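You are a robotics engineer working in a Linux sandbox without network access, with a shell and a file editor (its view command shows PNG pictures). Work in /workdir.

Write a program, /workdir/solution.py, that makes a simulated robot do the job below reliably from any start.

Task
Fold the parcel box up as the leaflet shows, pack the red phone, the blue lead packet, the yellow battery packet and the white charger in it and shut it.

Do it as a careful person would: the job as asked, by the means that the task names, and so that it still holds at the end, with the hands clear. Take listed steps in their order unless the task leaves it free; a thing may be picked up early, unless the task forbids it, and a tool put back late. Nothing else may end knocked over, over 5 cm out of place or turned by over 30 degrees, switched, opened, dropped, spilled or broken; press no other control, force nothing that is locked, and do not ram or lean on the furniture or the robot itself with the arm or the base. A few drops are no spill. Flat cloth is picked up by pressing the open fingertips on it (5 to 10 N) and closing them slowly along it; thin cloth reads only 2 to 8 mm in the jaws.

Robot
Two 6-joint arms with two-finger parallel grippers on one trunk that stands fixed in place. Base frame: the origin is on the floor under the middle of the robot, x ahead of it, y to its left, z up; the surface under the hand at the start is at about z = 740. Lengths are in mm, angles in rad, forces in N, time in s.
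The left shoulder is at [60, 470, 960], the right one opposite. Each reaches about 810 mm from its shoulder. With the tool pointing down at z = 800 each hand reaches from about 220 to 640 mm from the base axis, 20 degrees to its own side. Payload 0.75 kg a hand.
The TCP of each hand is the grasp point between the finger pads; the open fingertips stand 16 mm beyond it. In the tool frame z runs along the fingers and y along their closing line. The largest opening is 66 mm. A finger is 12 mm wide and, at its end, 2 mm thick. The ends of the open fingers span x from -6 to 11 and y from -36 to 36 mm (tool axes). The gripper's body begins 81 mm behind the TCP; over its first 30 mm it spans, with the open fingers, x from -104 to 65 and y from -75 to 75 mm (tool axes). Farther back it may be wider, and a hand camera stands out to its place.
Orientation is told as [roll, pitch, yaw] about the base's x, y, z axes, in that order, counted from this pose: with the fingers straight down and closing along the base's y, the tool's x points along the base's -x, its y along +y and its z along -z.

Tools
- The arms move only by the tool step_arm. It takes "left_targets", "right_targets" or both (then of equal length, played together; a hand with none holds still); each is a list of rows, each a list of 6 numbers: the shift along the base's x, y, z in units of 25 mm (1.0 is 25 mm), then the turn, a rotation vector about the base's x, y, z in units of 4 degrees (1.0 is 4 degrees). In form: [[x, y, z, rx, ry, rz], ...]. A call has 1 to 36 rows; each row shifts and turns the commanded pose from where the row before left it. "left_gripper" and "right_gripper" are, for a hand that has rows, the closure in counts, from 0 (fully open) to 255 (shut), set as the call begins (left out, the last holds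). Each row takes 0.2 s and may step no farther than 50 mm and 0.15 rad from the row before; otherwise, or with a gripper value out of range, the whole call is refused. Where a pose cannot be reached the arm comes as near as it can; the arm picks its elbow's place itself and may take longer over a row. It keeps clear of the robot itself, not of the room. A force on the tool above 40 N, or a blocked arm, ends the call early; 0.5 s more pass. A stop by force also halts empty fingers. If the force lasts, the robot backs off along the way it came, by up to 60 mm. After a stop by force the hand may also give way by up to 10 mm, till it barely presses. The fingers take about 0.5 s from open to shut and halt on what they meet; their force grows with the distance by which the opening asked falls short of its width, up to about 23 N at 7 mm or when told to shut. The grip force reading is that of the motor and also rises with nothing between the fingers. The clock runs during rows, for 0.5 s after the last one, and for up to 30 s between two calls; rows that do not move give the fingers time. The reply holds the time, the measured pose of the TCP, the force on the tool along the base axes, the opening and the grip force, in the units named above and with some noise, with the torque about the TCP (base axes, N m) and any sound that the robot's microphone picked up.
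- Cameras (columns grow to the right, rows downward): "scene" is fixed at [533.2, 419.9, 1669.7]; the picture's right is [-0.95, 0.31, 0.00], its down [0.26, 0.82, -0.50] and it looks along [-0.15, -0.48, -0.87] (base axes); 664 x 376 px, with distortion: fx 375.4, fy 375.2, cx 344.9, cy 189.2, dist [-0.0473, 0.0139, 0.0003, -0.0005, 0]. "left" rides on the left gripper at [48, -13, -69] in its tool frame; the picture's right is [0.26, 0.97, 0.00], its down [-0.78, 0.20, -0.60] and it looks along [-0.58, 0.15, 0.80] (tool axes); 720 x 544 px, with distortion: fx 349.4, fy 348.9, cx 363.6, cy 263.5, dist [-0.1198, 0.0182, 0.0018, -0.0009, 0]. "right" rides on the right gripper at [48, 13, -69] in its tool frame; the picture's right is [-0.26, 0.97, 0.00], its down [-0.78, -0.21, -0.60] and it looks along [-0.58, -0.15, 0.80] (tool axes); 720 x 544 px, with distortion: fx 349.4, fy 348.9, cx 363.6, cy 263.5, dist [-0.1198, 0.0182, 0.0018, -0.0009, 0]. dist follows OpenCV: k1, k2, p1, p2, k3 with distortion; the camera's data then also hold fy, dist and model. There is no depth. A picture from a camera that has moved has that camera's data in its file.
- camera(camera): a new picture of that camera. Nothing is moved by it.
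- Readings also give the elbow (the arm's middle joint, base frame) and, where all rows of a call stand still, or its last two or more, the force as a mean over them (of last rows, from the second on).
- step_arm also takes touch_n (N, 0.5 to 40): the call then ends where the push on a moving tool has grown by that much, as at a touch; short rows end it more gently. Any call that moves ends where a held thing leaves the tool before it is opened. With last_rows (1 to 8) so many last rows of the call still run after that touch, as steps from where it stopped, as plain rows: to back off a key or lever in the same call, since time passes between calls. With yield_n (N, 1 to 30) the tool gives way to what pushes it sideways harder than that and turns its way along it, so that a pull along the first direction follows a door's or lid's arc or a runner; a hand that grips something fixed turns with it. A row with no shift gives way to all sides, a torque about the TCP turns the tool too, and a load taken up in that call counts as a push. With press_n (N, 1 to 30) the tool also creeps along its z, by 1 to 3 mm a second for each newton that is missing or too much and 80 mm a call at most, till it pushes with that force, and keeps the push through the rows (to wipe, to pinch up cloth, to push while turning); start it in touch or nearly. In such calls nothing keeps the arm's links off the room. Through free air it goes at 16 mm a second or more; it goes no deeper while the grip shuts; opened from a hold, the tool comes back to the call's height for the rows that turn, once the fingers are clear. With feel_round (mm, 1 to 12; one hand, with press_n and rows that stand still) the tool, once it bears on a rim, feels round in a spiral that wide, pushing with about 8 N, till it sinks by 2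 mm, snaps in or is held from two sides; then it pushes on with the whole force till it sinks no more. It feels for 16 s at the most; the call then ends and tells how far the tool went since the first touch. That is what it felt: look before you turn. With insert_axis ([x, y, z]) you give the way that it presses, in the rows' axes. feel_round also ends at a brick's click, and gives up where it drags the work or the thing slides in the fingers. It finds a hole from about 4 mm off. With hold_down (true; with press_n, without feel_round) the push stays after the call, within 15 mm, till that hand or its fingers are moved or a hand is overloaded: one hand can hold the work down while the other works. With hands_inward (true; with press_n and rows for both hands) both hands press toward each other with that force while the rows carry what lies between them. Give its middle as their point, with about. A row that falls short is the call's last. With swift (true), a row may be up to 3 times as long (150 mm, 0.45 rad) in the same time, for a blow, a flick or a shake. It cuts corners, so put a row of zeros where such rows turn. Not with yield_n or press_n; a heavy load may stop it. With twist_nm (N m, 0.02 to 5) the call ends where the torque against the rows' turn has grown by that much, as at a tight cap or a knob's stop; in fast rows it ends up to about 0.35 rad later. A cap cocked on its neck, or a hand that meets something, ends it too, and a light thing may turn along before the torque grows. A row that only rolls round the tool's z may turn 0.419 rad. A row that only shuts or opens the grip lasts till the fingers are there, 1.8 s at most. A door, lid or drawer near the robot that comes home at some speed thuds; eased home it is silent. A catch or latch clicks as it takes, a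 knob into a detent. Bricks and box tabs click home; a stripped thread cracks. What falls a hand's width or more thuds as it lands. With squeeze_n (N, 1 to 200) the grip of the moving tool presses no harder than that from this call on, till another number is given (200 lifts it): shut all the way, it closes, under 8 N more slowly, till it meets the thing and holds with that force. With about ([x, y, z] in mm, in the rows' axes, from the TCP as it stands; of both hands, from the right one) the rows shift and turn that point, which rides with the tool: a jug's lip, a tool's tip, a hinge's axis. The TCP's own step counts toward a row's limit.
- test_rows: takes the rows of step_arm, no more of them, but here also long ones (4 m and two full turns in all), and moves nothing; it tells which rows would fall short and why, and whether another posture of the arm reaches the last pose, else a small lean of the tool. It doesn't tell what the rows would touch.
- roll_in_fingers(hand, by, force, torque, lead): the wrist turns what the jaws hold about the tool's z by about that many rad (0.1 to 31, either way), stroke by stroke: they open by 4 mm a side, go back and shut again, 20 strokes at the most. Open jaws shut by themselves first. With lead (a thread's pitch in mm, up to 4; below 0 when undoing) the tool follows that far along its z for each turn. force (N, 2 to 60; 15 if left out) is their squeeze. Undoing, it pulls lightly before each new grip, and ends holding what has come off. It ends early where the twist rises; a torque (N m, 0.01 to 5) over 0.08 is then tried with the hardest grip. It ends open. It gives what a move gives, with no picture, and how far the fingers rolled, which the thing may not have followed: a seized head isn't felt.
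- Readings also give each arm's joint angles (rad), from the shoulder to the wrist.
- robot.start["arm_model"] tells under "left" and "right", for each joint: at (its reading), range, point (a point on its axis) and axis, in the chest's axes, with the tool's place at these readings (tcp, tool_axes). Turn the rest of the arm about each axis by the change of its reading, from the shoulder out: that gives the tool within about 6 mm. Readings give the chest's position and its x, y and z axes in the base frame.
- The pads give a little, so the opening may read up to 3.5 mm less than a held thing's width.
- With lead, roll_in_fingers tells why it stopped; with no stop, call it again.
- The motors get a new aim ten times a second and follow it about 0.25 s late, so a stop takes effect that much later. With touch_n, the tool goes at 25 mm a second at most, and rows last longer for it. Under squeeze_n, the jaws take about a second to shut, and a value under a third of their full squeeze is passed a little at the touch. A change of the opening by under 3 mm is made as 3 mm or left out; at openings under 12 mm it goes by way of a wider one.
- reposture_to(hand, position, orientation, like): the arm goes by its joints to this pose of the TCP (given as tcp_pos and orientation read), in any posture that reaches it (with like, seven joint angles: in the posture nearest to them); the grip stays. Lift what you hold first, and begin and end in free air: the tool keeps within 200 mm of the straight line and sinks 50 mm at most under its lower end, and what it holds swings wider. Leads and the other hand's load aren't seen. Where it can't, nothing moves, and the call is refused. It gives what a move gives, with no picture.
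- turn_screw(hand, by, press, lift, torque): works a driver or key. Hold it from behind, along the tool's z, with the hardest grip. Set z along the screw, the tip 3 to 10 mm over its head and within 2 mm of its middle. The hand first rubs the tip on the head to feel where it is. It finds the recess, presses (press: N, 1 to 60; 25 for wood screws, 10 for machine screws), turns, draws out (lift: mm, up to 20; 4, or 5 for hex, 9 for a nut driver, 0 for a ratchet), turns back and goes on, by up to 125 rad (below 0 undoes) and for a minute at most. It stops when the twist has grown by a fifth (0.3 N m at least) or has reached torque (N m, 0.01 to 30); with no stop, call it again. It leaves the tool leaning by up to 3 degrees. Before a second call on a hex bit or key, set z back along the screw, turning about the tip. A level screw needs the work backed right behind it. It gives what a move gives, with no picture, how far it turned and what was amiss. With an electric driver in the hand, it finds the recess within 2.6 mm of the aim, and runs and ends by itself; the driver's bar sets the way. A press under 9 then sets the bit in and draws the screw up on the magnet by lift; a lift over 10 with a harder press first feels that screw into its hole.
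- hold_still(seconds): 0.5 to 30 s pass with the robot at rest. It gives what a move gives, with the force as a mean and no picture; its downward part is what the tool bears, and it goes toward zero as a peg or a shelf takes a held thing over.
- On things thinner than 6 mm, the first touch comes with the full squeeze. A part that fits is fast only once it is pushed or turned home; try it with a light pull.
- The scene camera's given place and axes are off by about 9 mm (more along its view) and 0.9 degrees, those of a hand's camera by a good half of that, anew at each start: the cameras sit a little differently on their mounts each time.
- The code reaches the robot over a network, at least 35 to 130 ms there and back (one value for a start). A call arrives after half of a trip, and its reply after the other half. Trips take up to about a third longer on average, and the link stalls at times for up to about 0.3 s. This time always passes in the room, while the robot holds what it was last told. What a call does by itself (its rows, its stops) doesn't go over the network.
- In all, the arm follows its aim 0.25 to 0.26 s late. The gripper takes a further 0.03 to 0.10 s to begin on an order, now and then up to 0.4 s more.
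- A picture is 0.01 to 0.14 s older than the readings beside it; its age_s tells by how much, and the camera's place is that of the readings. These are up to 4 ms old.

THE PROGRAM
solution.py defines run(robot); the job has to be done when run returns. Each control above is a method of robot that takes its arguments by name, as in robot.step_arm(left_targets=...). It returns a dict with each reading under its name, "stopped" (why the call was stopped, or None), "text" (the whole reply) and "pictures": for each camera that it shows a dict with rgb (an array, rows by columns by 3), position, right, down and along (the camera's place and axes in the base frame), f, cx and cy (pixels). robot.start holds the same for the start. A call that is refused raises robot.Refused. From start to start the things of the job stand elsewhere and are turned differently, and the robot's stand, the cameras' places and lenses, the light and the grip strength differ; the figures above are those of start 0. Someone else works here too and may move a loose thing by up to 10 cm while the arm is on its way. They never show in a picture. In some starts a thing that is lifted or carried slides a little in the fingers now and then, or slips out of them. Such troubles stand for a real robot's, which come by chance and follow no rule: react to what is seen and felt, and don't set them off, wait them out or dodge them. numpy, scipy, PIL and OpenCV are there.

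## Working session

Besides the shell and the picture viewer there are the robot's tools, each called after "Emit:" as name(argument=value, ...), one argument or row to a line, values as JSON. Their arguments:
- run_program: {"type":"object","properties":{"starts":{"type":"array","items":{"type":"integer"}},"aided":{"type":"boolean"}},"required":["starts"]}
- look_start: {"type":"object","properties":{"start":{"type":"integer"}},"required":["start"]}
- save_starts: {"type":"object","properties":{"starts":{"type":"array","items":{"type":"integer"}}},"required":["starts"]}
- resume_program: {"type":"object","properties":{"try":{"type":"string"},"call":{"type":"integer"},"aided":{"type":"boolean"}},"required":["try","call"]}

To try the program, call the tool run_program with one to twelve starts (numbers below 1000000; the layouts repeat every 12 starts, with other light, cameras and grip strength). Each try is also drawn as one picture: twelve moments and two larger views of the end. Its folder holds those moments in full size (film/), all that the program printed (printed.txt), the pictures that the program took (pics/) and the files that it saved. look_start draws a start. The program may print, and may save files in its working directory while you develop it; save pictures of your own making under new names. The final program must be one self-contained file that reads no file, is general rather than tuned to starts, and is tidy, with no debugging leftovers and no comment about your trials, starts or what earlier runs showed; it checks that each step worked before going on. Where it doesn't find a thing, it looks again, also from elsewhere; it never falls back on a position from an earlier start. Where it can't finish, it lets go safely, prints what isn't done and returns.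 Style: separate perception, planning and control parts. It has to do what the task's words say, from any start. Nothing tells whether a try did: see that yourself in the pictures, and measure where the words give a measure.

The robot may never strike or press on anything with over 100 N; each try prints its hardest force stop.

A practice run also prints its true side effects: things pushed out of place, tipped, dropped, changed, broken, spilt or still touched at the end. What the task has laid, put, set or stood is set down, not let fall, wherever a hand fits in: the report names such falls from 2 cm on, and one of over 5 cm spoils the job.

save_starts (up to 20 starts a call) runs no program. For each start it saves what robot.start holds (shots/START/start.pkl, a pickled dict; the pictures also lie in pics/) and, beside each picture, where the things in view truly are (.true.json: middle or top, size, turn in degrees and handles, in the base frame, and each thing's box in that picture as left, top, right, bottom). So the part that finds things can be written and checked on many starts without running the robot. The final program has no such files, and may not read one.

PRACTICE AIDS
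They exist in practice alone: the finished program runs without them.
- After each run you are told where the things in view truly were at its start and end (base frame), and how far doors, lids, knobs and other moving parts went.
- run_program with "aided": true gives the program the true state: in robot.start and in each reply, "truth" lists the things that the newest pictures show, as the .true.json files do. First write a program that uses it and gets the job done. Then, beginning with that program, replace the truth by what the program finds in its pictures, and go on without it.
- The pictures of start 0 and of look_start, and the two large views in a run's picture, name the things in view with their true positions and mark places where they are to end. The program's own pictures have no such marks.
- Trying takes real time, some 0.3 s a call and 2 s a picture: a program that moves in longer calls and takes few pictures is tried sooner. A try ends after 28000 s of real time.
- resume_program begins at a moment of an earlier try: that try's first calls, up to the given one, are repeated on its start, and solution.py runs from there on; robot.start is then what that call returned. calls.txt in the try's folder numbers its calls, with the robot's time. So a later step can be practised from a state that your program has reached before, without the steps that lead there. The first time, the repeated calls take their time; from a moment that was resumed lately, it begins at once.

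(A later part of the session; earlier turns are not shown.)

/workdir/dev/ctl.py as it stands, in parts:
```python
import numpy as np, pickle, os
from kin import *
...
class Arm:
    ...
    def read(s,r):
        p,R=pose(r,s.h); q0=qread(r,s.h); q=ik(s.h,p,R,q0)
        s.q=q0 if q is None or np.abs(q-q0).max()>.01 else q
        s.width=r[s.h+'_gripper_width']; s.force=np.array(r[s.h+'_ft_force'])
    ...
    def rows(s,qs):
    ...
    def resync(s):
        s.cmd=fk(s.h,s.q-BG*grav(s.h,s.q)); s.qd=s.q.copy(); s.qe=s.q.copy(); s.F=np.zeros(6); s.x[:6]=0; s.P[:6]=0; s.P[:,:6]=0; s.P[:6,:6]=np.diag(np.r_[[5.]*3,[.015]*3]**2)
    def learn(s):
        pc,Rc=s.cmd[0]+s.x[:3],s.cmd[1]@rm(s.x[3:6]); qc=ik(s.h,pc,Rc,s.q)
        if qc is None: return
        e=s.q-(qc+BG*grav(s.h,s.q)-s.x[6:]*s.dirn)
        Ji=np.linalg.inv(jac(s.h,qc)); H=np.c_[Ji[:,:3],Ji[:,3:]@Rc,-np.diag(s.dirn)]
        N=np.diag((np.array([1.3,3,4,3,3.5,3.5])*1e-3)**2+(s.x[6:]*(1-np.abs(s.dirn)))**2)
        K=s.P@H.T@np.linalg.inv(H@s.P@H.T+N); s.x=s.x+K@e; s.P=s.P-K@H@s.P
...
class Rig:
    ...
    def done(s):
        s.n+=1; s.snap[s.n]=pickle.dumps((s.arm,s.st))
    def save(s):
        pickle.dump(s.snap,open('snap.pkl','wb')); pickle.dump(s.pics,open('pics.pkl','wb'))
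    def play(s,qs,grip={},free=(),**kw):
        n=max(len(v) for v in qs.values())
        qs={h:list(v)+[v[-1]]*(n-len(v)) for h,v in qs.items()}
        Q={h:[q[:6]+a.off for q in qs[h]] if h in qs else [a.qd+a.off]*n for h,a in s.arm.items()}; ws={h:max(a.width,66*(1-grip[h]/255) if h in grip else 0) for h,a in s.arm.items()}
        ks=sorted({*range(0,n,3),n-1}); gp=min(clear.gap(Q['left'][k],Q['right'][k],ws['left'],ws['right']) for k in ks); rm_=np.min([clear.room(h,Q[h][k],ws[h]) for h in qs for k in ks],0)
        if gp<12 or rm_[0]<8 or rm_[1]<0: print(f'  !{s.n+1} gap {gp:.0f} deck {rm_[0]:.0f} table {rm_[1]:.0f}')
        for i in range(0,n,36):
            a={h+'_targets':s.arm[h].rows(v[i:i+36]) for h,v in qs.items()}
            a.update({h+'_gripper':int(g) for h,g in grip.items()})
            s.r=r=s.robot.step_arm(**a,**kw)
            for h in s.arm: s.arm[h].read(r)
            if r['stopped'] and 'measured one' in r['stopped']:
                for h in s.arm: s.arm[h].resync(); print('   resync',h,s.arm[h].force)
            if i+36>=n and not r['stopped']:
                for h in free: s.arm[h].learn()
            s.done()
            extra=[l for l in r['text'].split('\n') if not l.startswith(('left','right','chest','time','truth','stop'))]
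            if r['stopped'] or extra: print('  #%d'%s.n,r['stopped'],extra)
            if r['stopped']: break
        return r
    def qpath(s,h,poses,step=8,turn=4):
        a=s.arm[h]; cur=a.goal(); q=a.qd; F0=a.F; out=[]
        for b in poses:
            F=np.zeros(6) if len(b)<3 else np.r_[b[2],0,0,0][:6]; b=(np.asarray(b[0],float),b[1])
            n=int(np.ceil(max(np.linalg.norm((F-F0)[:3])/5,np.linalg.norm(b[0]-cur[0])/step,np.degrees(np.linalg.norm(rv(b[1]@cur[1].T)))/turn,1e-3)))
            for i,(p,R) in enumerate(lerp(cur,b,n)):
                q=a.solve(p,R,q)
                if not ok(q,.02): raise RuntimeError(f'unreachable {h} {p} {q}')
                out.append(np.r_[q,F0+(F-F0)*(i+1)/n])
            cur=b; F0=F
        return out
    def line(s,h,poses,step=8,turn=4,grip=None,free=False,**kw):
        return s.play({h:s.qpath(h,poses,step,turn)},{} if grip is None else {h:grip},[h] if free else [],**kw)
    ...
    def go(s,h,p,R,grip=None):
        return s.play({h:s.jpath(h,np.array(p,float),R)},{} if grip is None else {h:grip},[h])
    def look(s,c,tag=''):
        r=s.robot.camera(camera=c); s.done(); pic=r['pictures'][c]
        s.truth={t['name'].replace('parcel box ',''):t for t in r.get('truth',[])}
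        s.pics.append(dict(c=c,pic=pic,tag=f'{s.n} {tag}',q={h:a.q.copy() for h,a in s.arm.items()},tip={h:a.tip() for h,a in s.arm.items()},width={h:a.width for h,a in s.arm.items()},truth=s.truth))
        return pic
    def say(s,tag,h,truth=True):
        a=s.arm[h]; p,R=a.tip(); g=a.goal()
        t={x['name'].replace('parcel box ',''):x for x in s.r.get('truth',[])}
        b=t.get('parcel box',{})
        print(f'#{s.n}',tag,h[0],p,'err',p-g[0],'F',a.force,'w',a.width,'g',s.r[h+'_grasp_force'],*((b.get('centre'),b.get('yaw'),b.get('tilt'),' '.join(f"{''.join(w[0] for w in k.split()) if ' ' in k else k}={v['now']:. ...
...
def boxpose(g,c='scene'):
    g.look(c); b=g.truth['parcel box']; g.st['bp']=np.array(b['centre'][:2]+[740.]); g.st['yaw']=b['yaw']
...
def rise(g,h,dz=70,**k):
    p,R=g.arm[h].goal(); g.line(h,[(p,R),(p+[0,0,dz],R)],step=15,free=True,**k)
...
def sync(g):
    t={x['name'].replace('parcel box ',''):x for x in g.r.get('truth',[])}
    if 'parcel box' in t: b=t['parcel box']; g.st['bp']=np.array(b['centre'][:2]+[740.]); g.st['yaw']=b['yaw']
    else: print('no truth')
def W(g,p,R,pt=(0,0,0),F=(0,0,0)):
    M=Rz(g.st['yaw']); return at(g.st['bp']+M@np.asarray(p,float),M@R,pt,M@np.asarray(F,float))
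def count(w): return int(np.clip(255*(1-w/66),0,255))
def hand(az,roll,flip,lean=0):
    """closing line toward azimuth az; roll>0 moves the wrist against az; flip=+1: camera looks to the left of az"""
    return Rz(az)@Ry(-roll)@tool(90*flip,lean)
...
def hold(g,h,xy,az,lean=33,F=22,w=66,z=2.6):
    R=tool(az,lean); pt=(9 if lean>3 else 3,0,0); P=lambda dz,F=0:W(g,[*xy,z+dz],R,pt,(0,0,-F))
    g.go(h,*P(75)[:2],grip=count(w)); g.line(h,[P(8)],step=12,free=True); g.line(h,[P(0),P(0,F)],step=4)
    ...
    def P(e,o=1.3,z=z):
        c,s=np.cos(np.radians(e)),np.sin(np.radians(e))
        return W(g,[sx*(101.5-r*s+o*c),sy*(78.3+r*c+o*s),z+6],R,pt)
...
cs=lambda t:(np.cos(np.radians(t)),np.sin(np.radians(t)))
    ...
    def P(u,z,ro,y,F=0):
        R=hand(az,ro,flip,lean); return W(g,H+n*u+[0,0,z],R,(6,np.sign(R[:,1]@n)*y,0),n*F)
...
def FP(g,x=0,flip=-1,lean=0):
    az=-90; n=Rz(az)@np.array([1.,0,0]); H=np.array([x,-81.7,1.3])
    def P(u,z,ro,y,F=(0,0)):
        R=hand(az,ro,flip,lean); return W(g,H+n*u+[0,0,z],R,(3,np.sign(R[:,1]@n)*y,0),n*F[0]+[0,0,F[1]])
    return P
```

```bash
cd /workdir
cat runs/030_start7/printed.txt | cut -c1-260; ls runs/030_start7; tail -5 runs/030_start7/calls.txt | cut -c1-200; grep -n "" runs/028_start7/printed.txt | tail -22 | cut -c1-260; cat dev/dry.py dev/clear.py dev/kin.py dev/cam.py
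```

```text
#157 pinch l [375.3  62.7 772. ] err [-1.2  2.9 -5.3] F [ 3.7 -3.6 -0.4] w 2.1 g 29.3 [376.0, -82.0, 741.0] -179.0 0 iw=84 lbe=88 lfe=92 ls=90 rbe=89 rfe=91 rs=89 wt=10
#158 30 l [375.6  53.6 804.7] err [-1.1  1.1 -3.2] F [ 1.3  2.7 -7.4] w 2.0 g 29.3 [376.0, -82.0, 741.0] -179.0 0 fw=32 iw=51 lbe=88 lfe=92 ls=90 rbe=89 rfe=91 rs=89 wt=10
#159 up l [376.7   6.6 832.6] err [-0.8  0.  -5. ] F [-6.9 10.  -1.7] w 2.0 g 28.9 [376.0, -82.0, 741.0] -179.0 0 fw=86 iw=-5 lbe=88 lfe=92 ls=90 rbe=89 rfe=91 rs=89 wt=7
#161 let go l [377.2  14.  861.2] err [-0.1 -0.7 -0.1] F [  8.8 -11.6  -0.2] w 66.0 g 0.1 [376.0, -82.0, 741.0] -179.0 0 fw=46 iw=32 lbe=88 lfe=92 ls=90 rbe=89 rfe=91 rs=89 wt=10
#168 wall l [379.4 -26.8 791.1] err [0.3 3.5 2.5] F [-10.7  19.8   7.4] w 66.0 g 0.4 [377.0, -82.0, 741.0] -179.0 0 fw=90 iw=32 lbe=88 lfe=92 ls=90 rbe=89 rfe=92 rs=89 wt=10
#170 w46 l [381.9 -19.9 786.9] err [3.  0.9 2.5] F [5.1 0.5 1.6] w 46.8 g 1.9 [379.0, -84.0, 741.0] -180.0 0 fw=91 iw=26 lbe=88 lfe=98 ls=90 rbe=89 rfe=98 rs=88 wt=7
   resync left [-0.4  0.8  0.6]
   resync right [ 0.1 -2.6  5.2]
  #171 stopped in row 3 (left hand): the held thing left the tool; the commanded pose is now the measured one []
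#171 w42 l [383.  -17.3 780.4] err [0. 0. 0.] F [-0.4  0.8  0.6] w 41.2 g 0.7 [379.0, -84.0, 741.0] -180.0 0 fw=90 iw=21 lbe=88 lfe=93 ls=90 rbe=89 rfe=93 rs=88 wt=8
#172 w36 l [381.3 -16.8 768.3] err [ 2.4 -0.  -0.5] F [-5.4 14.5  3.6] w 36.8 g 1.4 [380.0, -85.0, 741.0] 180.0 0 fw=90 iw=21 lbe=88 lfe=92 ls=90 rbe=89 rfe=91 rs=88 wt=8
#173 w28 l [378.  -15.1 763.9] err [-0.8 -2.2 -0.2] F [-6.8 12.4  2.9] w 28.1 g 1.1 [379.0, -92.0, 741.0] -179.0 0 fw=81 iw=30 lbe=88 lfe=92 ls=90 rbe=88 rfe=91 rs=88 wt=9
#174 w20 l [377.8 -12.5 762.6] err [-0.9 -3.6  1.3] F [-7.3 12.6  3.5] w 20.7 g 1.4 [379.0, -94.0, 741.0] -179.0 0 fw=81 iw=32 lbe=87 lfe=92 ls=90 rbe=88 rfe=91 rs=88 wt=9
#175 w13 l [376.7 -10.1 764.1] err [-1.9 -4.7  2.8] F [ 1.9 -2.5 -2.5] w 14.7 g 6.0 [379.0, -94.0, 742.0] -179.0 0 fw=81 iw=30 lbe=87 lfe=92 ls=90 rbe=88 rfe=91 rs=88 wt=5
#176 shut l [378.5 -10.9 769. ] err [-0.2 -6.9  7.7] F [  7.3 -12.7   1.3] w 2.2 g 28.8 [380.0, -99.0, 741.0] -179.0 0 fw=85 iw=8 lbe=87 lfe=92 ls=90 rbe=88 rfe=91 rs=88 wt=3
#178 rest l [378.   -1.9 821.4] err [-0.6  1.7 -4.9] F [ 0.2 -0.1 -4. ] w 66.0 g 0.1 [380.0, -99.0, 741.0] -179.0 0 fw=51 iw=24 lbe=87 lfe=92 ls=90 rbe=88 rfe=91 rs=88 wt=9
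calls.txt
film
film.png
pics
pics.pkl
printed.txt
snap.pkl
solution.py
175 429.6 s step_arm
176 432.0 s step_arm
177 433.3 s step_arm
178 435.0 s step_arm
179 435.1 s camera
1:#140 sweep50 l [375.5  72.  771.7] err [ 0.  10.3 -3.6] F [-11.2  22.1   7.5] w 66.0 g 0.3 [376.0, -81.0, 741.0] -179.0 0 iw=30 lbe=88 lfe=92 ls=90 rbe=89 rfe=91 rs=89 wt=14
2:#141 sweep l [378.7  31.5 776.4] err [ 2.5  5.8 -0.1] F [-6.8 13.9  3.7] w 66.0 g 0.1 [376.0, -81.0, 741.0] -179.0 0 fw=2 iw=80 lbe=88 lfe=92 ls=90 rbe=89 rfe=91 rs=89 wt=12
3:#142 pinch l [378.3  61.2 781.8] err [2.8 2.5 7.5] F [ 3.4 -3.2  4.4] w 2.6 g 29.2 [376.0, -81.0, 741.0] -179.0 0 iw=93 lbe=88 lfe=92 ls=90 rbe=89 rfe=91 rs=89 wt=3
4:#143 30 l [378.4  57.5 799.8] err [ 2.7  7.4 -3. ] F [-0.6  8.1 -4.7] w 2.6 g 28.4 [376.0, -81.0, 741.0] -179.0 0 fw=17 iw=77 lbe=88 lfe=92 ls=90 rbe=89 rfe=91 rs=89 wt=3
5:#144 up l [379.7   3.9 840.6] err [ 3.2 -0.3  9.5] F [-3.4 10.8  9.9] w 5.9 g 29.1 [376.0, -81.0, 741.0] -179.0 0 fw=78 iw=28 lbe=88 lfe=92 ls=90 rbe=89 rfe=91 rs=89
6:#146 let go l [376.1  30.4 862. ] err [ 0.  -0.3  0.7] F [  7.3 -11.1  -0.6] w 65.9 g 0.1 [376.0, -81.0, 741.0] -179.0 0 fw=41 iw=52 lbe=88 lfe=92 ls=90 rbe=89 rfe=91 rs=89
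7:#149 (70, 110) l [379.7  41.8 819.1] err [-0.2  2.3 -1.6] F [-5.7  7.8  2.2] w 65.7 g 0.0 [376.0, -81.0, 741.0] -179.0 0 fw=62 iw=66 lbe=88 lfe=92 ls=90 rbe=89 rfe=91 rs=89 wt=2
8:#150 (88, 165) l [381.9  -1.8 798.1] err [1.3 0.8 1.3] F [-6.2  9.   3.6] w 65.8 g 0.0 [376.0, -81.0, 741.0] -179.0 0 fw=79 iw=90 lbe=88 lfe=92 ls=90 rbe=89 rfe=91 rs=89 wt=6
9:#151 (88, 190) l [382.6  -5.1 783.4] err [ 1.9 -1.8  3.8] F [-0.1  1.5  4.8] w 65.8 g 0.0 [376.0, -81.0, 741.0] -179.0 0 fw=80 iw=104 lbe=88 lfe=92 ls=90 rbe=89 rfe=91 rs=89 wt=7
10:#153 alone l [382.1  -4.9 782.6] err [ 1.5 -1.6  3. ] F [0.2 0.8 4. ] w 65.9 g 0.5 [376.0, -81.0, 741.0] -179.0 0 fw=80 iw=105 lbe=88 lfe=92 ls=90 rbe=89 rfe=91 rs=89 wt=7
11:#154 w42 l [382.4 -19.5 784. ] err [ 1.5 -0.3  2.3] F [-4.5  6.4  1.6] w 45.8 g 10.3 [376.0, -94.0, 742.0] -179.0 0 fw=74 iw=114 lbe=88 lfe=91 ls=90 rbe=89 rfe=89 rs=90 wt=5
12:#155 w34 l [382.8 -22.4 782.4] err [ 1.9 -6.4 11.1] F [-5.2  6.8  6. ] w 43.6 g 23.1 [376.0, -95.0, 741.0] -179.0 0 fw=78 iw=120 lbe=88 lfe=96 ls=92 rbe=89 rfe=93 rs=91
13:#156 w24 l [382.7 -22.5 782.5] err [  1.9 -11.3  17.2] F [-6.3  5.4 10.3] w 42.9 g 28.8 [376.0, -95.0, 741.0] -179.0 0 fw=80 iw=123 lbe=88 lfe=96 ls=92 rbe=89 rfe=94 rs=92
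14:#157 w14 l [381.5 -19.2 783. ] err [  0.8 -13.   20.7] F [-4.8  3.1 10.8] w 42.2 g 29.1 [375.0, -92.0, 741.0] -179.0 0 fw=81 iw=124 lbe=88 lfe=96 ls=92 rbe=89 rfe=94 rs=91 wt=-2
15:#158 shut l [381.4 -17.8 783.1] err [  0.7 -12.6  21.8] F [-3.3  0.5 10. ] w 36.0 g 28.9 [375.0, -91.0, 741.0] -179.0 0 fw=84 iw=126 lbe=88 lfe=96 ls=92 rbe=89 rfe=92 rs=90 wt=-2
16:#161 rest l [379.2  -2.8 824.5] err [-1.4 -0.3 -1.8] F [ 0.6  0.1 -5.2] w 31.1 g 2.5 [373.0, -72.0, 770.0] -179.0 9 bw=3 fw=83 iw=121 lbe=88 lfe=92 ls=91 lid=3 rbe=89 rfe=89 rs=89 wt=4
"""dry run of solution.py against a perfect kinematic robot: reach and clearance only"""
import sys,pickle,runpy,os; sys.path.insert(0,'/workdir/dev')
import numpy as np, ctl
from kin import *
def play(s,qs,grip={},free=(),**kw):
    n=max(len(v) for v in qs.values()); qs={h:list(v)+[v[-1]]*(n-len(v)) for h,v in qs.items()}
    Q={h:[q[:6]+a.off for q in qs[h]] if h in qs else [a.qd+a.off]*n for h,a in s.arm.items()}; ws={h:max(a.width,66*(1-grip[h]/255) if h in grip else 0) for h,a in s.arm.items()}
    ks=sorted({*range(0,n,3),n-1}); gp=min(ctl.clear.gap(Q['left'][k],Q['right'][k],ws['left'],ws['right']) for k in ks); r=np.min([ctl.clear.room(h,Q[h][k],ws[h]) for h in qs for k in ks],0)
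    s.n+=(n+35)//36
    if gp<12 or r[0]<8 or r[1]<0: print(f'  !{s.n} {s.__dict__.get("tag","")} gap {gp:.0f} deck {r[0]:.0f} table {r[1]:.0f}')
    for h in qs: a=s.arm[h]; a.qd=a.q=qs[h][-1][:6]; a.F=qs[h][-1][6:]
    for h in grip: s.arm[h].width=66*(1-grip[h]/255)
    return {'stopped':None}
ctl.Rig.play=play; ctl.Rig.say=lambda s,tag,*a:s.__dict__.update(tag='after '+tag); ctl.Rig.save=lambda s:0; ctl.Rig.look=lambda s,*a:0
ctl.sync=lambda g:g.st.update({} if len(sys.argv)<2 or 'dry' in g.st else dict(dry=1,bp=np.array([float(sys.argv[1]),float(sys.argv[2]),740]),yaw=float(sys.argv[3]))); ctl.boxpose=lambda g,c=0:ctl.sync(g)
class R: start=pickle.load(open('/workdir/shots/7/start.pkl','rb'))
runpy.run_path('/workdir/solution.py')['run'](R); print('dry ok')
import numpy as np
from kin import *
from scipy.spatial import cKDTree
def boxpts(lo,hi,step=8):
    g=[np.linspace(a,b,max(2,int(np.ceil((b-a)/step))+1)) for a,b in zip(lo,hi)]
    P=np.stack(np.meshgrid(*g,indexing='ij'),-1).reshape(-1,3)
    return P[(np.isclose(P,lo)|np.isclose(P,hi)).any(1)]
def handpts(w):
    P=[boxpts((-30,-75,-122),(30,75,-88)),boxpts((-105,-21,-148),(-30,21,-100)),boxpts((30,-28,-107),(62,28,-85)),boxpts((-30,-30,-216),(30,30,-122))]
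    for t in np.linspace(0,88,23):
        k=min(t,75)/75
        for s in (-1,1):
            q=boxpts((-3-25*k,w/2+t*.07,-t),(9+24*k,w/2+2+30*k,-t),6); q[:,1]*=s; P.append(q)
    return np.vstack(P)
def armpts(h,q,w):
    p,R,pts,_=fk(h,q,True); H=handpts(w)@R.T+p+16*R[:,2]
    return H,np.linspace(pts[2],pts[4],25)
def gap(ql,qr,wl,wr):
    (Hl,Fl),(Hr,Fr)=armpts('left',ql,wl),armpts('right',qr,wr); d=lambda A,B:cKDTree(A).query(B)[0].min()
    return min(d(Hl,Hr),d(Hl,Fr)-35,d(Fl,Hr)-35,d(Fl,Fr)-70)
def room(h,q,w):
    H,F=armpts(h,q,w); p,R=fk(h,q); body=((H-p)@R[:,2])<-20
    return np.maximum(H[:,0]-195,H[:,2]-833).min(),H[body,2].min()-740
import numpy as np
from scipy.spatial.transform import Rotation as Rot
R0=np.diag([-1.,1,-1])
SIDE={'left':-1.,'right':1.}
SH={'left':np.array([60,470,960.]),'right':np.array([60,-470,960.])}
LO=np.array([-3.054,-1.815,0.035,-3.054,-1.8326,-3.054]); HI=np.array([3.054,1.2217,3.1067,3.054,2.199,3.054])
def rx(a): c,s=np.cos(a),np.sin(a); return np.array([[1,0,0],[0,c,-s],[0,s,c]])
def ry(a): c,s=np.cos(a),np.sin(a); return np.array([[c,0,s],[0,1,0],[-s,0,c]])
def rz(a): c,s=np.cos(a),np.sin(a); return np.array([[c,-s,0],[s,c,0],[0,0,1]])
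Rx=lambda a:rx(np.radians(a)); Ry=lambda a:ry(np.radians(a)); Rz=lambda a:rz(np.radians(a))
def rv(R): return Rot.from_matrix(R).as_rotvec()
def rm(v): return Rot.from_rotvec(v).as_matrix()
def fk(h,q,full=False):
    s=SIDE[h]; p=SH[h].copy(); pts=[];axs=[]
    R=np.eye(3)
    for a,ax,off in zip(q,'zyyzyz',([0,0,0],[59.5,0,300],[0,0,200],[0,0,100],[0,0,104.8],[0,0,95])):
        pts.append(p); 
        if ax=='z': axs.append(s*R[:,2]); R=R@rz(s*a)
        else: axs.append(R[:,1]); R=R@ry(a)
        p=p+R@np.array(off,float)
    if full: return p,R,np.array(pts),np.array(axs)
    return p,R
def jac(h,q):
    p,R,pts,axs=fk(h,q,True)
    return np.vstack([np.cross(axs,p-pts).T,axs.T])
def ik(h,p,R,near=None):
    s=SIDE[h]; w=p-199.8*R[:,2]-SH[h]
    a0=np.arctan2(w[1],w[0]); r=np.hypot(w[0],w[1]); L1=np.hypot(59.5,300); b=np.arctan2(59.5,300); d=np.hypot(r,w[2])
    c=(d*d-L1*L1-9e4)/(2*L1*300)
    if abs(c)>1: return None
    e=np.arccos(c)
    q1=np.arctan2(r,w[2])-np.arctan2(300*np.sin(e),L1+300*np.cos(e))-b
    q2=e+b
    M=(rz(a0)@ry(q1+q2)).T@R
    q4=np.arccos(np.clip(M[2,2],-1,1)); a3=np.arctan2(M[1,2],M[0,2]); a5=np.arctan2(M[2,1],-M[2,0])
    q=np.array([s*a0,q1,q2,s*a3,q4,s*a5])
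    if near is not None:
        wr=lambda a:(a+np.pi)%(2*np.pi)-np.pi
        o=q.copy(); o[3]=wr(q[3]+np.pi); o[4]=-q[4]; o[5]=wr(q[5]+np.pi)
        if np.abs(o-near)[3:].sum()<np.abs(q-near)[3:].sum(): q=o
    return q
def pose(r,h):
    return np.array(r[h+'_tcp_pos']), Rot.from_euler('xyz',r[h+'_orientation']).as_matrix()@R0
def qread(r,h): return np.array(r[h+'_joint angles'])[[0,1,3,4,5,6]]
def ok(q,m=0.05): return q is not None and np.all(q>LO+m) and np.all(q<HI-m)
import numpy as np, cv2
from kin import *
def camT(pic):
    R=np.array([pic['right'],pic['down'],pic['along']],float).T
    u,_,vt=np.linalg.svd(R)
    return np.array(pic['position'],float),u@vt
def proj(pic,P,pos=None,R=None):
    if pos is None: pos,R=camT(pic)
    X=(np.asarray(P,float)-pos)@R
    z=np.maximum(X[...,2],1e-3); x=X[...,0]/z; y=X[...,1]/z
    k1,k2,p1,p2,k3=pic['dist']; r2=np.minimum(x*x+y*y,4.0); d=1+r2*(k1+r2*(k2+r2*k3))
    u=(x*d+2*p1*x*y+p2*(r2+2*x*x))*pic['f']+pic['cx']; v=(y*d+p1*(r2+2*y*y)+2*p2*x*y)*pic['fy']+pic['cy']
    return np.stack([u,v],-1),X[...,2]
def rays(pic,uv):
    K=np.array([[pic['f'],0,pic['cx']],[0,pic['fy'],pic['cy']],[0,0,1]])
    n=cv2.undistortPointsIter(np.asarray(uv,float).reshape(-1,1,2),K,np.array(pic['dist'],float),None,None,(3,30,1e-6)).reshape(-1,2)
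    return np.c_[n,np.ones(len(n))]
def rectify(pic,pos,R,xs,ys,z=743,bp=np.zeros(3),bR=np.eye(3)):
    X,Y=np.meshgrid(xs,ys); P=np.stack([X,Y,np.full_like(X,z)],-1)@bR.T+bp
    uv,d=proj(pic,P,pos,R); uv[d<10]=-1
    return cv2.remap(pic['rgb'],uv[...,0].astype('f4'),uv[...,1].astype('f4'),cv2.INTER_LINEAR)
```

```bash
cd /workdir; python3 - <<'E'
s=open('dev/ctl.py').read()
old=s[s.index("        for i in range(0,n,36):"):s.index("    def qpath(s,h,poses")]
new='''        i=0; again=0
        while i<n:
            keep={h:np.r_[a.qd,a.F] for h,a in s.arm.items()}
            a={h+'_targets':s.arm[h].rows(v[i:i+36]) for h,v in qs.items()}
            a.update({h+'_gripper':int(g) for h,g in grip.items()})
            s.r=r=s.robot.step_arm(**a,**kw)
            for h in s.arm: s.arm[h].read(r)
            if r['stopped'] and 'measured one' in r['stopped']:
                for h in s.arm: s.arm[h].resync(); print('   resync',h,s.arm[h].force)
            if i+36>=n and not r['stopped']:
                for h in free: s.arm[h].learn()
            s.done()
            extra=[l for l in r['text'].split('\\n') if not l.startswith(('left','right','chest','time','truth','stop'))]
            if r['stopped'] or extra: print('  #%d'%s.n,r['stopped'],extra)
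            if r['stopped']:
                if 'left the tool' not in r['stopped'] or again>2: break
                again+=1; i+=int(re.search(r'row (\\d+)',r['stopped']).group(1))-1
                for h in s.arm: qs.setdefault(h,[keep[h]]*n)
            else: i+=36
        return r
'''
s=s.replace(old,new).replace("import numpy as np, pickle, os","import numpy as np, pickle, os, re")
open('dev/ctl.py','w').write(s)
E
cat > solution.py <<'E'
import sys; sys.path.insert(0,'/workdir/dev')
from ctl import *
def run(robot):
    g=Rig(robot,('030_start7',161)); h='left'
    try:
        boxpose(g,'left'); P=FP(g); g.line(h,[P(70,135,-18,-35)],step=15)
        rise(g,'right',15); hold(g,'right',(0,76),-90,33,w=12,F=22); sync(g); P=FP(g)
        C=lambda fw,ps,r=40,F=(0,0):P(56*cs(fw)[0]+r*cs(ps)[0],56*cs(fw)[1]+r*cs(ps)[1],-18,-35,F)
        g.line(h,[P(65,135,-18,-35),P(65,80,-18,-35)],step=15,free=True,grip=0)
        for cfg in (((52,90),(70,110)),((85,140),(88,165)),((88,185),)):
            g.line(h,[C(*c) for c in cfg],step=8); g.say(f'{cfg[-1]}',h)
        for w,z,ro in ((55,37,-18),(45,37,-18),(41,28,-18),(35,24,-14),(27,22,-8),(18,20,-3),(12,20,0)):
            u=1.3+(w-45 if w>45 else 0)
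            g.line(h,[P(u,z,ro,w/2,(-5,-3))]*3,grip=count(w),squeeze_n=200); g.say(f'w{w}',h)
            if w==41: g.look('right')
        g.line(h,[P(1.3,20,0,5,(-2,0))]*8,grip=255); g.say('shut',h)
        g.line(h,[P(-3.3,20,0,0)]*3,grip=0); g.line(h,[P(-3.3,85,0,0)],step=15,free=True); g.say('rest',h); g.look(h)
    finally: g.save()
E
python3 dev/dry.py 376 -82 -179
```

```text
dry ok
```

Emit:
resume_program(
  try="030_start7",
  call=161,
  aided=true,
)

```text
start 7: the program ran to its end; ended at 441 s after 23 calls; force stops 0; side effects: px box back is still touched; picture: runs/031_start7/film.png
truly, at the start (base frame, mm): parcel box middle [374.0, -13.0, 741.0], turned -173.0 degrees; red phone middle [289.0, 369.0, 748.0], turned -99.0 degrees; parcel box inside top [375.0, -14.0, 743.0], turned -173.0 degrees; blue lead packet middle [414.0, 263.0, 750.0], turned 144.0 degrees; yellow battery packet middle [570.0, 366.0, 748.0], turned 21.0 degrees; white charger middle [302.0, 276.0, 752.0], turned 53.0 degrees; parcel box right side middle [246.0, -28.0, 741.0], turned to 0.0 degrees (shut 90.0, open 0.0); parcel box right front ear middle [233.0, 79.0, 741.0], turned to -0.0 degrees (shut 90.0, open 0.0); parcel box front wall middle [361.0, 96.0, 741.0], turned to -0.0 degrees (shut 90.0, open 0.0); parcel box wall top middle [358.0, 127.0, 741.0], turned to -0.0 degrees (shut 90.0, open 0.0); parcel box right back ear middle [259.0, -135.0, 741.0], turned to 0.0 degrees (shut 90.0, open 0.0); parcel box inner wall middle [354.0, 157.0, 741.0], turned to -0.0 degrees (shut 90.0, open 0.0); parcel box back wall middle [387.0, -121.0, 741.0], turned to -0.0 degrees (shut 90.0, open 0.0); parcel box left side middle [503.0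, 3.0, 741.0], turned to 0.0 degrees (shut 90.0, open 0.0); parcel box left front ear middle [490.0, 110.0, 741.0], turned to -0.0 degrees (shut 90.0, open 0.0); parcel box right lid wing middle [283.0, -242.0, 741.0], turned to 0.0 degrees (shut 90.0, open 0.0)
truly, at the end (base frame, mm): parcel box middle [374.0, -80.0, 741.0], turned -178.0 degrees; red phone middle [289.0, 369.0, 748.0], turned -99.0 degrees; parcel box inside top [374.0, -82.0, 743.0], turned -178.0 degrees; blue lead packet middle [414.0, 263.0, 750.0], turned 144.0 degrees; yellow battery packet middle [570.0, 366.0, 748.0], turned 21.0 degrees; white charger middle [302.0, 276.0, 752.0], turned 53.0 degrees; parcel box back wall middle [378.0, -189.0, 741.0], turned to 0.1 degrees (shut 90.0, open 0.0); parcel box inner wall middle [371.0, 17.0, 809.0], turned to 67.1 degrees (shut 90.0, open 0.0); parcel box wall top middle [370.0, 37.0, 788.0], turned to 20.4 degrees (shut 90.0, open 0.0); parcel box right back ear middle [304.0, -161.0, 769.0], turned to 88.4 degrees (shut 90.0, open 0.0); parcel box left back ear middle [449.0, -157.0, 769.0], turned to 87.5 degrees (shut 90.0, open 0.0); parcel box front wall middle [371.0, 19.0, 763.0], turned to 51.8 degrees (shut 90.0, open 0.0); parcel box left front ear middle [443.0, 1.0, 769.0], turned to 89.4 degrees (shut 90.0, open 0.0); parcel box right front ear middle [299.0, -4.0, 769.0], turned to 88.7 degrees (shut 90.0, open 0.0); parcel box lid middle [382.0, -293.0, 741.0], turned to -0.1 degrees (shut 90.0, open 0.0); parcel box right side middle [272.0, -84.0, 769.0], turned to 89.1 degrees (shut 90.0, open 0.0)
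truly, parts that move: parcel box right side turns from 90 (shut) to 0 (open) degrees: 0 at the start, 0 to 89.6 on the way, 89.1 at the end; parcel box right front ear turns from 90 (shut) to 0 (open) degrees: -0 at the start, -0 to 101 on the way, 88.7 at the end; parcel box front wall turns from 90 (shut) to 0 (open) degrees: -0 at the start, -0 to 90.8 on the way, 51.8 at the end; parcel box wall top turns from 90 (shut) to 0 (open) degrees: -0 at the start, -0 to 47.9 on the way, 20.4 at the end; parcel box right back ear turns from 90 (shut) to 0 (open) degrees: 0 at the start, 0 to 88.6 on the way, 88.4 at the end; parcel box inner wall turns from 90 (shut) to 0 (open) degrees: -0 at the start, -5.3 to 133.3 on the way, 67.1 at the end; parcel box back wall turns from 90 (shut) to 0 (open) degrees: -0 at the start, -0 to 0.5 on the way, 0.1 at the end; parcel box left side turns from 90 (shut) to 0 (open) degrees: 0 at the start, 0 to 90.4 on the way, 90.4 at the end
#169 (70, 110) l [378.7  42.4 818.4] err [ 0.8  2.9 -2.3] F [-5.8  8.6  0. ] w 65.9 g 0.1 [377.0, -81.0, 742.0] -179.0 0 fw=67 iw=46 lbe=88 lfe=92 ls=90 rbe=89 rfe=91 wt=12
#170 (88, 165) l [380.4  -0.9 797.5] err [1.8 1.8 0.7] F [-5.4  8.7  3.2] w 65.9 g 0.1 [377.0, -81.0, 741.0] -179.0 0 fw=87 iw=73 lbe=88 lfe=92 ls=90 rbe=89 rfe=91 wt=15
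#171 (88, 185) l [380.5  -3.9 785.2] err [ 1.8 -0.1  2.2] F [-5.9  8.7  3.6] w 66.0 g 0.1 [377.0, -81.0, 741.0] -179.0 0 fw=89 iw=87 lbe=88 lfe=92 ls=90 rbe=89 rfe=91 wt=17
#172 w55 l [376.6 -17.3 786.7] err [-2.2 -3.1 -0.1] F [-4.3  8.7  3.4] w 55.2 g 0.2 [377.0, -81.0, 741.0] -179.0 0 fw=85 iw=88 lbe=88 lfe=92 ls=90 rbe=89 rfe=91 rs=89 wt=17
#173 w45 l [377.3 -17.6 785.5] err [-1.6  1.7  0.3] F [-10.4  19.3   8.4] w 46.7 g 4.2 [377.0, -81.0, 741.0] -179.0 0 fw=90 iw=89 lbe=88 lfe=92 ls=90 rbe=89 rfe=92 rs=89 wt=17
#174 w41 l [379.3 -16.5 779.9] err [0.4 1.  4.2] F [-1.9 10.9 13.3] w 42.6 g 5.6 [377.0, -82.0, 741.0] -179.0 0 fw=91 iw=97 lbe=88 lfe=101 ls=90 rbe=89 rfe=101 rs=88 wt=18
   resync left [-1.9  4.4  1.3]
   resync right [-1.7 -1.9  4.6]
  #176 stopped in row 3 (left hand): the held thing left the tool; the commanded pose is now the measured one []
#177 w35 l [381.5 -14.9 770.8] err [ 2.7 -0.   1.3] F [-5.6 18.  10.4] w 36.7 g 4.8 [379.0, -84.0, 741.0] -180.0 0 fw=90 iw=114 lbe=88 lfe=92 ls=90 rbe=89 rfe=92 rs=89 wt=19
#178 w27 l [381.9 -11.9 767.6] err [ 3.1 -0.5  2.4] F [-5.4 17.1  9.8] w 28.2 g 4.8 [379.0, -84.0, 741.0] -180.0 0 fw=90 iw=125 lbe=88 lfe=93 ls=90 rbe=89 rfe=92 rs=89 wt=20
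#179 w18 l [382.   -8.1 765.8] err [ 3.3 -1.2  4. ] F [-5.8 16.3 10.4] w 20.2 g 8.5 [379.0, -84.0, 741.0] -180.0 0 fw=90 iw=133 lbe=88 lfe=90 ls=90 rbe=89 rfe=90 wt=24
#180 w12 l [381.7  -6.4 764.9] err [ 3.1 -2.4  3.6] F [ 2.1  3.2 10.1] w 16.6 g 16.1 [379.0, -84.0, 741.0] -180.0 0 fw=90 iw=131 lbe=88 lfe=90 ls=90 rbe=89 rfe=90 wt=32
#181 shut l [381.5  -3.3 765. ] err [ 2.8 -0.3  3.7] F [  9.3 -10.4  -1.4] w 10.8 g 22.0 [379.0, -84.0, 741.0] -180.0 0 fw=91 iw=126 lbe=88 lfe=90 ls=90 rbe=89 rfe=90 wt=48
#183 rest l [377.9  -2.  822. ] err [-0.8  0.6 -4.3] F [-0.3 -1.3 -4.2] w 66.0 g 0.1 [374.0, -80.0, 741.0] -178.0 0 fw=52 iw=68 lbe=88 lfe=89 rbe=88 rfe=89 rs=89 wt=20
```

```bash
cd /workdir; cat > solution.py <<'E'
import sys; sys.path.insert(0,'/workdir/dev')
from ctl import *
def run(robot):
    g=Rig(robot,('031_start7',181)); h='left'
    try:
        boxpose(g,'left'); P=FP(g)
        for z,F in ((20,8),(18,14),(15,20),(12,22)):
            g.line(h,[P(1.3,z,0,5,(-2,-F))]*4); g.say(f'down{z}',h)
        g.look('right')
        g.line(h,[P(-3.3,18,0,0)]*2); g.line(h,[P(-3.3,18,0,0)]*3,grip=count(30)); g.say('open',h); g.line(h,[P(-3.3,85,0,0)],step=15,free=True); g.say('rest',h); g.look(h)
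    finally: g.save()
E
python3 dev/dry.py 376 -82 -179
```

```text
dry ok
```

Emit:
resume_program(
  try="031_start7",
  call=181,
  aided=true,
)

```text
start 7: the program ran to its end; ended at 451 s after 10 calls; force stops 2, the hardest at 40 N; side effects: px box back is still touched; picture: runs/032_start7/film.png
truly, at the start (base frame, mm): parcel box middle [374.0, -13.0, 741.0], turned -173.0 degrees; red phone middle [289.0, 369.0, 748.0], turned -99.0 degrees; parcel box inside top [375.0, -14.0, 743.0], turned -173.0 degrees; blue lead packet middle [414.0, 263.0, 750.0], turned 144.0 degrees; yellow battery packet middle [570.0, 366.0, 748.0], turned 21.0 degrees; white charger middle [302.0, 276.0, 752.0], turned 53.0 degrees; parcel box right side middle [246.0, -28.0, 741.0], turned to 0.0 degrees (shut 90.0, open 0.0); parcel box right front ear middle [233.0, 79.0, 741.0], turned to -0.0 degrees (shut 90.0, open 0.0); parcel box front wall middle [361.0, 96.0, 741.0], turned to -0.0 degrees (shut 90.0, open 0.0); parcel box wall top middle [358.0, 127.0, 741.0], turned to -0.0 degrees (shut 90.0, open 0.0); parcel box right back ear middle [259.0, -135.0, 741.0], turned to 0.0 degrees (shut 90.0, open 0.0); parcel box inner wall middle [354.0, 157.0, 741.0], turned to -0.0 degrees (shut 90.0, open 0.0); parcel box back wall middle [387.0, -121.0, 741.0], turned to -0.0 degrees (shut 90.0, open 0.0); parcel box left side middle [503.0, 3.0, 741.0], turned to 0.0 degrees (shut 90.0, open 0.0); parcel box left front ear middle [490.0, 110.0, 741.0], turned to -0.0 degrees (shut 90.0, open 0.0); parcel box right lid wing middle [283.0, -242.0, 741.0], turned to 0.0 degrees (shut 90.0, open 0.0)
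truly, at the end (base frame, mm): parcel box middle [380.0, -81.0, 741.0], turned -179.0 degrees; red phone middle [289.0, 369.0, 748.0], turned -99.0 degrees; parcel box inside top [380.0, -83.0, 743.0], turned -179.0 degrees; blue lead packet middle [414.0, 263.0, 750.0], turned 144.0 degrees; yellow battery packet middle [570.0, 366.0, 748.0], turned 21.0 degrees; white charger middle [302.0, 276.0, 752.0], turned 53.0 degrees; parcel box back wall middle [381.0, -191.0, 741.0], turned to 0.0 degrees (shut 90.0, open 0.0); parcel box inner wall middle [379.0, 11.0, 804.0], turned to 66.6 degrees (shut 90.0, open 0.0); parcel box wall top middle [378.0, 34.0, 788.0], turned to 33.1 degrees (shut 90.0, open 0.0); parcel box right back ear middle [308.0, -161.0, 770.0], turned to 88.5 degrees (shut 90.0, open 0.0); parcel box left back ear middle [453.0, -160.0, 769.0], turned to 87.5 degrees (shut 90.0, open 0.0); parcel box front wall middle [378.0, 17.0, 763.0], turned to 52.0 degrees (shut 90.0, open 0.0); parcel box left front ear middle [451.0, -2.0, 769.0], turned to 89.3 degrees (shut 90.0, open 0.0); parcel box right front ear middle [306.0, -4.0, 770.0], turned to 88.8 degrees (shut 90.0, open 0.0); parcel box lid middle [382.0, -295.0, 741.0], turned to 0.0 degrees (shut 90.0, open 0.0); parcel box right side middle [278.0, -83.0, 769.0], turned to 88.9 degrees (shut 90.0, open 0.0)
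truly, parts that move: parcel box right side turns from 90 (shut) to 0 (open) degrees: 0 at the start, 0 to 89.8 on the way, 88.9 at the end; parcel box right front ear turns from 90 (shut) to 0 (open) degrees: -0 at the start, -0 to 101 on the way, 88.8 at the end; parcel box front wall turns from 90 (shut) to 0 (open) degrees: -0 at the start, -0 to 90.8 on the way, 52 at the end; parcel box wall top turns from 90 (shut) to 0 (open) degrees: -0 at the start, -0 to 59.9 on the way, 33.1 at the end; parcel box right back ear turns from 90 (shut) to 0 (open) degrees: 0 at the start, 0 to 88.6 on the way, 88.5 at the end; parcel box inner wall turns from 90 (shut) to 0 (open) degrees: -0 at the start, -0 to 133.3 on the way, 66.6 at the end; parcel box back wall turns from 90 (shut) to 0 (open) degrees: -0 at the start, -0 to 0.5 on the way, 0 at the end; parcel box left side turns from 90 (shut) to 0 (open) degrees: 0 at the start, 0 to 90.6 on the way, 90.3 at the end
#183 down20 l [381.7  -2.3 763.6] err [-0.3  3.7  2.3] F [-11.7  21.7  19.4] w 8.1 g 26.3 [379.0, -84.0, 741.0] -180.0 0 fw=90 iw=122 lbe=88 lfe=90 ls=90 rbe=89 rfe=90 rs=90 wt=58
#184 down18 l [381.9  -2.4 763.3] err [-0.1  3.6  4. ] F [-5.1 12.4 27.7] w 8.1 g 25.5 [379.0, -84.0, 741.0] -180.0 0 fw=90 iw=120 lbe=88 lfe=90 ls=91 rbe=89 rfe=90 rs=90 wt=59
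   resync left [ 1.1 -1.3  4.4]
   resync right [-0.7 -1.5  5.7]
  #185 stopped in row 4 (left hand): the force on the tool passed its limit at 40 N (the readings are from after the stop); the commanded pose is now the measured one []
#185 down15 l [382.2  -2.1 762.7] err [0. 0. 0.] F [ 1.1 -1.3  4.4] w 8.1 g 25.9 [380.0, -84.0, 741.0] -180.0 0 fw=90 iw=120 lbe=88 lfe=90 ls=91 rbe=89 rfe=90 rs=90 wt=60
   resync left [ 0.5 -0.3  3.7]
   resync right [-0.7 -0.9  4.3]
  #186 stopped in row 7 (left hand): the force on the tool passed its limit at 40 N (the readings are from after the stop); the commanded pose is now the measured one []
#186 down12 l [382.5  -2.6 762.6] err [0. 0. 0.] F [ 0.5 -0.3  3.7] w 8.1 g 25.7 [380.0, -85.0, 741.0] -180.0 0 fw=90 iw=120 lbe=88 lfe=90 ls=91 rbe=89 rfe=90 rs=90 wt=60
#189 open l [381.9  -7.  757.6] err [-0.1 -1.4 -1.7] F [-5.9  8.1  3.7] w 30.3 g 0.9 [381.0, -86.0, 741.0] 180.0 0 fw=89 iw=113 lbe=88 ls=90 rbe=89 rfe=90 rs=90 wt=48
#190 rest l [378.9  -5.7 821.6] err [-3.1 -0.1 -4.7] F [ 1.7  0.1 -4.9] w 30.2 g 0.1 [380.0, -81.0, 741.0] -179.0 0 fw=52 iw=67 lbe=88 ls=90 rbe=88 rfe=89 rs=89 wt=33
```

```bash
cd /workdir
cat > solution.py <<'E'
import sys; sys.path.insert(0,'/workdir/dev')
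from ctl import *
def run(robot):
    g=Rig(robot,('031_start7',181)); h='left'; r='right'
    try:
        boxpose(g,'left'); P=FP(g)
        g.line(h,[P(-1,23,0,4,(0,-8))]*3); g.say('pinch',h)
        rise(g,r,90); R=hand(180,38,-1)
        Q=lambda dz,F=0:W(g,[88,-77,61+dz],R,(3,0,0),(0,0,-F))
        g.go(r,*W(g,[110,-10,120],R)[:2],grip=255); g.line(r,[Q(25),Q(8)],free=True); g.look(r)
        g.line(r,[Q(0),Q(-1,10)],step=4); g.say('10',r)
        g.line(r,[Q(-2,20)]*3,step=4); g.say('20',r)
        for sq in (14,8):
            g.line(h,[P(-1,22,0,4,(0,-8))]*4,grip=255,squeeze_n=sq); g.say(f'sq{sq}',h)
        g.line(r,[Q(-3,26)]*3,step=4); g.say('26',r)
        g.line(h,[P(-3.3,22,0,0)]*3,grip=0); g.say('open',h); rise(g,r,40); g.say('up',r); g.line(h,[P(-3.3,85,0,0)],step=15,free=True); g.say('rest',h); g.look(h)
    finally: g.save()
E
python3 dev/dry.py 379 -84 -180
```

```text
  !185 after pinch gap 29 deck -1 table 87
  !186 after pinch gap 35 deck -10 table 78
  !187 after 10 gap 36 deck -11 table 77
  !190 after sq8 gap 36 deck -12 table 76
  !192 after open gap 25 deck -12 table 76
dry ok
```

```bash
cd /workdir; sed -i 's/R=hand(180,38,-1)/R=hand(180,22,-1,12)/; s/\[110,-10,120\]/[95,-10,120]/' solution.py; python3 dev/dry.py 379 -84 -180; sed -i 's/R=hand(180,22,-1,12)/R=hand(180,22,-1,0)/' solution.py; python3 dev/dry.py 379 -84 -180;  sed -i 's/R=hand(180,22,-1,0)/R=hand(180,22,1,0)/' solution.py; python3 dev/dry.py 379 -84 -180
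```

```text
  !184 after pinch gap -32 deck 54 table 121
  !185 after pinch gap 8 deck 23 table 93
  !192 after open gap 1 deck 12 table 81
  !193 after up gap 5 deck 125 table 72
dry ok
  !184 after pinch gap -13 deck 56 table 121
  !185 after pinch gap 12 deck 29 table 96
  !192 after open gap 6 deck 18 table 85
  !193 after up gap 9 deck 125 table 72
dry ok
  !185 after pinch gap 10 deck 29 table 96
  !192 after open gap 4 deck 18 table 85
  !193 after up gap 9 deck 125 table 72
dry ok
```

```bash
cd /workdir; sed -i 's/R=hand(180,22,1,0)/R=hand(180,26,1,0)/; s/\]\*3,grip=0); g.say(.open./]*3,grip=count(30)); g.say("open"/' solution.py; python3 dev/dry.py 379 -84 -180
```

```text
  !192 after open gap 11 deck 11 table 83
dry ok
```

Emit:
resume_program(
  try="031_start7",
  call=181,
  aided=true,
)

```text
start 7: the program ran to its end; ended at 464 s after 15 calls; force stops 0; side effects: none; picture: runs/033_start7/film.png
truly, at the start (base frame, mm): parcel box middle [374.0, -13.0, 741.0], turned -173.0 degrees; red phone middle [289.0, 369.0, 748.0], turned -99.0 degrees; parcel box inside top [375.0, -14.0, 743.0], turned -173.0 degrees; blue lead packet middle [414.0, 263.0, 750.0], turned 144.0 degrees; yellow battery packet middle [570.0, 366.0, 748.0], turned 21.0 degrees; white charger middle [302.0, 276.0, 752.0], turned 53.0 degrees; parcel box right side middle [246.0, -28.0, 741.0], turned to 0.0 degrees (shut 90.0, open 0.0); parcel box right front ear middle [233.0, 79.0, 741.0], turned to -0.0 degrees (shut 90.0, open 0.0); parcel box front wall middle [361.0, 96.0, 741.0], turned to -0.0 degrees (shut 90.0, open 0.0); parcel box wall top middle [358.0, 127.0, 741.0], turned to -0.0 degrees (shut 90.0, open 0.0); parcel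 box right back ear middle [259.0, -135.0, 741.0], turned to 0.0 degrees (shut 90.0, open 0.0); parcel box inner wall middle [354.0, 157.0, 741.0], turned to -0.0 degrees (shut 90.0, open 0.0); parcel box back wall middle [387.0, -121.0, 741.0], turned to -0.0 degrees (shut 90.0, open 0.0); parcel box left side middle [503.0, 3.0, 741.0], turned to 0.0 degrees (shut 90.0, open 0.0); parcel box left front ear middle [490.0, 110.0, 741.0], turned to -0.0 degrees (shut 90.0, open 0.0); parcel box right lid wing middle [283.0, -242.0, 741.0], turned to 0.0 degrees (shut 90.0, open 0.0)
truly, at the end (base frame, mm): parcel box middle [380.0, -86.0, 742.0], turned -180.0 degrees; red phone middle [289.0, 369.0, 748.0], turned -99.0 degrees; parcel box inside top [380.0, -88.0, 743.0], turned -180.0 degrees; blue lead packet middle [414.0, 263.0, 750.0], turned 144.0 degrees; white charger middle [302.0, 276.0, 752.0], turned 53.0 degrees; parcel box wall top middle [380.0, -7.0, 797.0], turned to 83.5 degrees (shut 90.0, open 0.0); parcel box inner wall middle [380.0, -11.0, 770.0], turned to 95.7 degrees (shut 90.0, open 0.0); parcel box front wall middle [380.0, -4.0, 769.0], turned to 89.5 degrees (shut 90.0, open 0.0); parcel box right front ear middle [308.0, -8.0, 769.0], turned to 89.6 degrees (shut 90.0, open 0.0); parcel box right side middle [278.0, -86.0, 769.0], turned to 89.8 degrees (shut 90.0, open 0.0); parcel box left side middle [481.0, -86.0, 769.0], turned to 90.6 degrees (shut 90.0, open 0.0); parcel box right back ear middle [308.0, -165.0, 769.0], turned to 88.6 degrees (shut 90.0, open 0.0); parcel box left back ear middle [452.0, -165.0, 769.0], turned to 87.6 degrees (shut 90.0, open 0.0); parcel box back wall middle [380.0, -195.0, 742.0], turned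 to -0.2 degrees (shut 90.0, open 0.0); parcel box lid middle [380.0, -299.0, 741.0], turned to 0.2 degrees (shut 90.0, open 0.0); parcel box right lid wing middle [262.0, -303.0, 742.0], turned to 0.3 degrees (shut 90.0, open 0.0)
truly, parts that move: parcel box right side turns from 90 (shut) to 0 (open) degrees: 0 at the start, 0 to 89.8 on the way, 89.8 at the end; parcel box right front ear turns from 90 (shut) to 0 (open) degrees: -0 at the start, -0 to 90 on the way, 89.6 at the end; parcel box front wall turns from 90 (shut) to 0 (open) degrees: -0 at the start, -0 to 90.6 on the way, 89.5 at the end; parcel box wall top turns from 90 (shut) to 0 (open) degrees: -0 at the start, -0 to 83.5 on the way, 83.5 at the end; parcel box right back ear turns from 90 (shut) to 0 (open) degrees: 0 at the start, 0 to 88.6 on the way, 88.6 at the end; parcel box inner wall turns from 90 (shut) to 0 (open) degrees: -0 at the start, -0 to 126 on the way, 95.7 at the end; parcel box back wall turns from 90 (shut) to 0 (open) degrees: -0 at the start, -0.3 to 0.2 on the way, -0.2 at the end; parcel box left side turns from 90 (shut) to 0 (open) degrees: 0 at the start, 0 to 90.6 on the way, 90.6 at the end
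#183 pinch l [381.7  -2.2 763.7] err [-0.3  5.1 -0.6] F [-9.8 17.1 17.3] w 8.1 g 26.8 [379.0, -84.0, 741.0] -180.0 0 fw=90 iw=122 lbe=88 ls=90 rbe=89 rs=90 wt=57
#188 10 r [290.8  -6.2 798.6] err [-0.2 -2.2 -1.4] F [ 0.5  1.1 13.7] w 0.0 g 22.5 [380.0, -86.0, 741.0] -180.0 0 fw=90 iw=120 ls=91 rbe=89 rfe=90 rs=90 wt=59
#189 20 r [291.   -6.4 798.5] err [ 0.  -2.4 -0.5] F [ 0.5 -0.8 23.9] w 0.0 g 23.5 [380.0, -86.0, 741.0] -180.0 0 fw=90 iw=120 ls=91 rbe=89 rfe=90 rs=90 wt=60
#190 sq14 l [382.7  -4.2 763.5] err [0.7 3.1 0.2] F [-7.7 13.1 15.5] w 8.5 g 15.2 [380.0, -86.0, 741.0] -180.0 0 fw=90 iw=117 ls=91 rbe=89 rfe=90 rs=90 wt=62
  #191 None ['heard: click, click']
#191 sq8 l [383.   -4.5 760.8] err [ 1.   2.8 -2.5] F [-7.1  8.8 12.7] w 9.0 g 8.3 [380.0, -86.0, 742.0] -180.0 0 fw=90 iw=100 ls=91 rbe=89 rfe=90 rs=90 wt=80
#192 26 r [291.3  -7.2 796.1] err [ 0.3 -3.2 -1.9] F [ 0.2 -2.8 25.7] w 0.0 g 22.9 [380.0, -86.0, 742.0] -180.0 0 fw=90 iw=98 ls=91 rbe=89 rfe=90 rs=90 wt=82
#193 open l [381.3  -5.4 758.9] err [-0.7  0.2 -4.4] F [  8.9 -13.2  -3.7] w 30.0 g 0.1 [380.0, -86.0, 742.0] 180.0 0 fw=90 iw=96 ls=91 rbe=89 rfe=90 rs=90 wt=83
  !194 gap 11 deck 11 table 83
#194 up r [291.2  -2.4 842. ] err [0.2 1.6 4. ] F [-0.1 -2.2 -4. ] w 0.0 g 22.3 [380.0, -86.0, 742.0] -180.0 0 fw=90 iw=96 ls=91 rbe=89 rfe=90 rs=90 wt=84
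#195 rest l [381.8  -5.  822.1] err [-0.2  0.6 -4.2] F [ 0.2 -0.2 -3.9] w 30.0 g 0.0 [380.0, -86.0, 742.0] -180.0 0 fw=90 iw=96 ls=91 rbe=89 rfe=90 rs=90 wt=84
```

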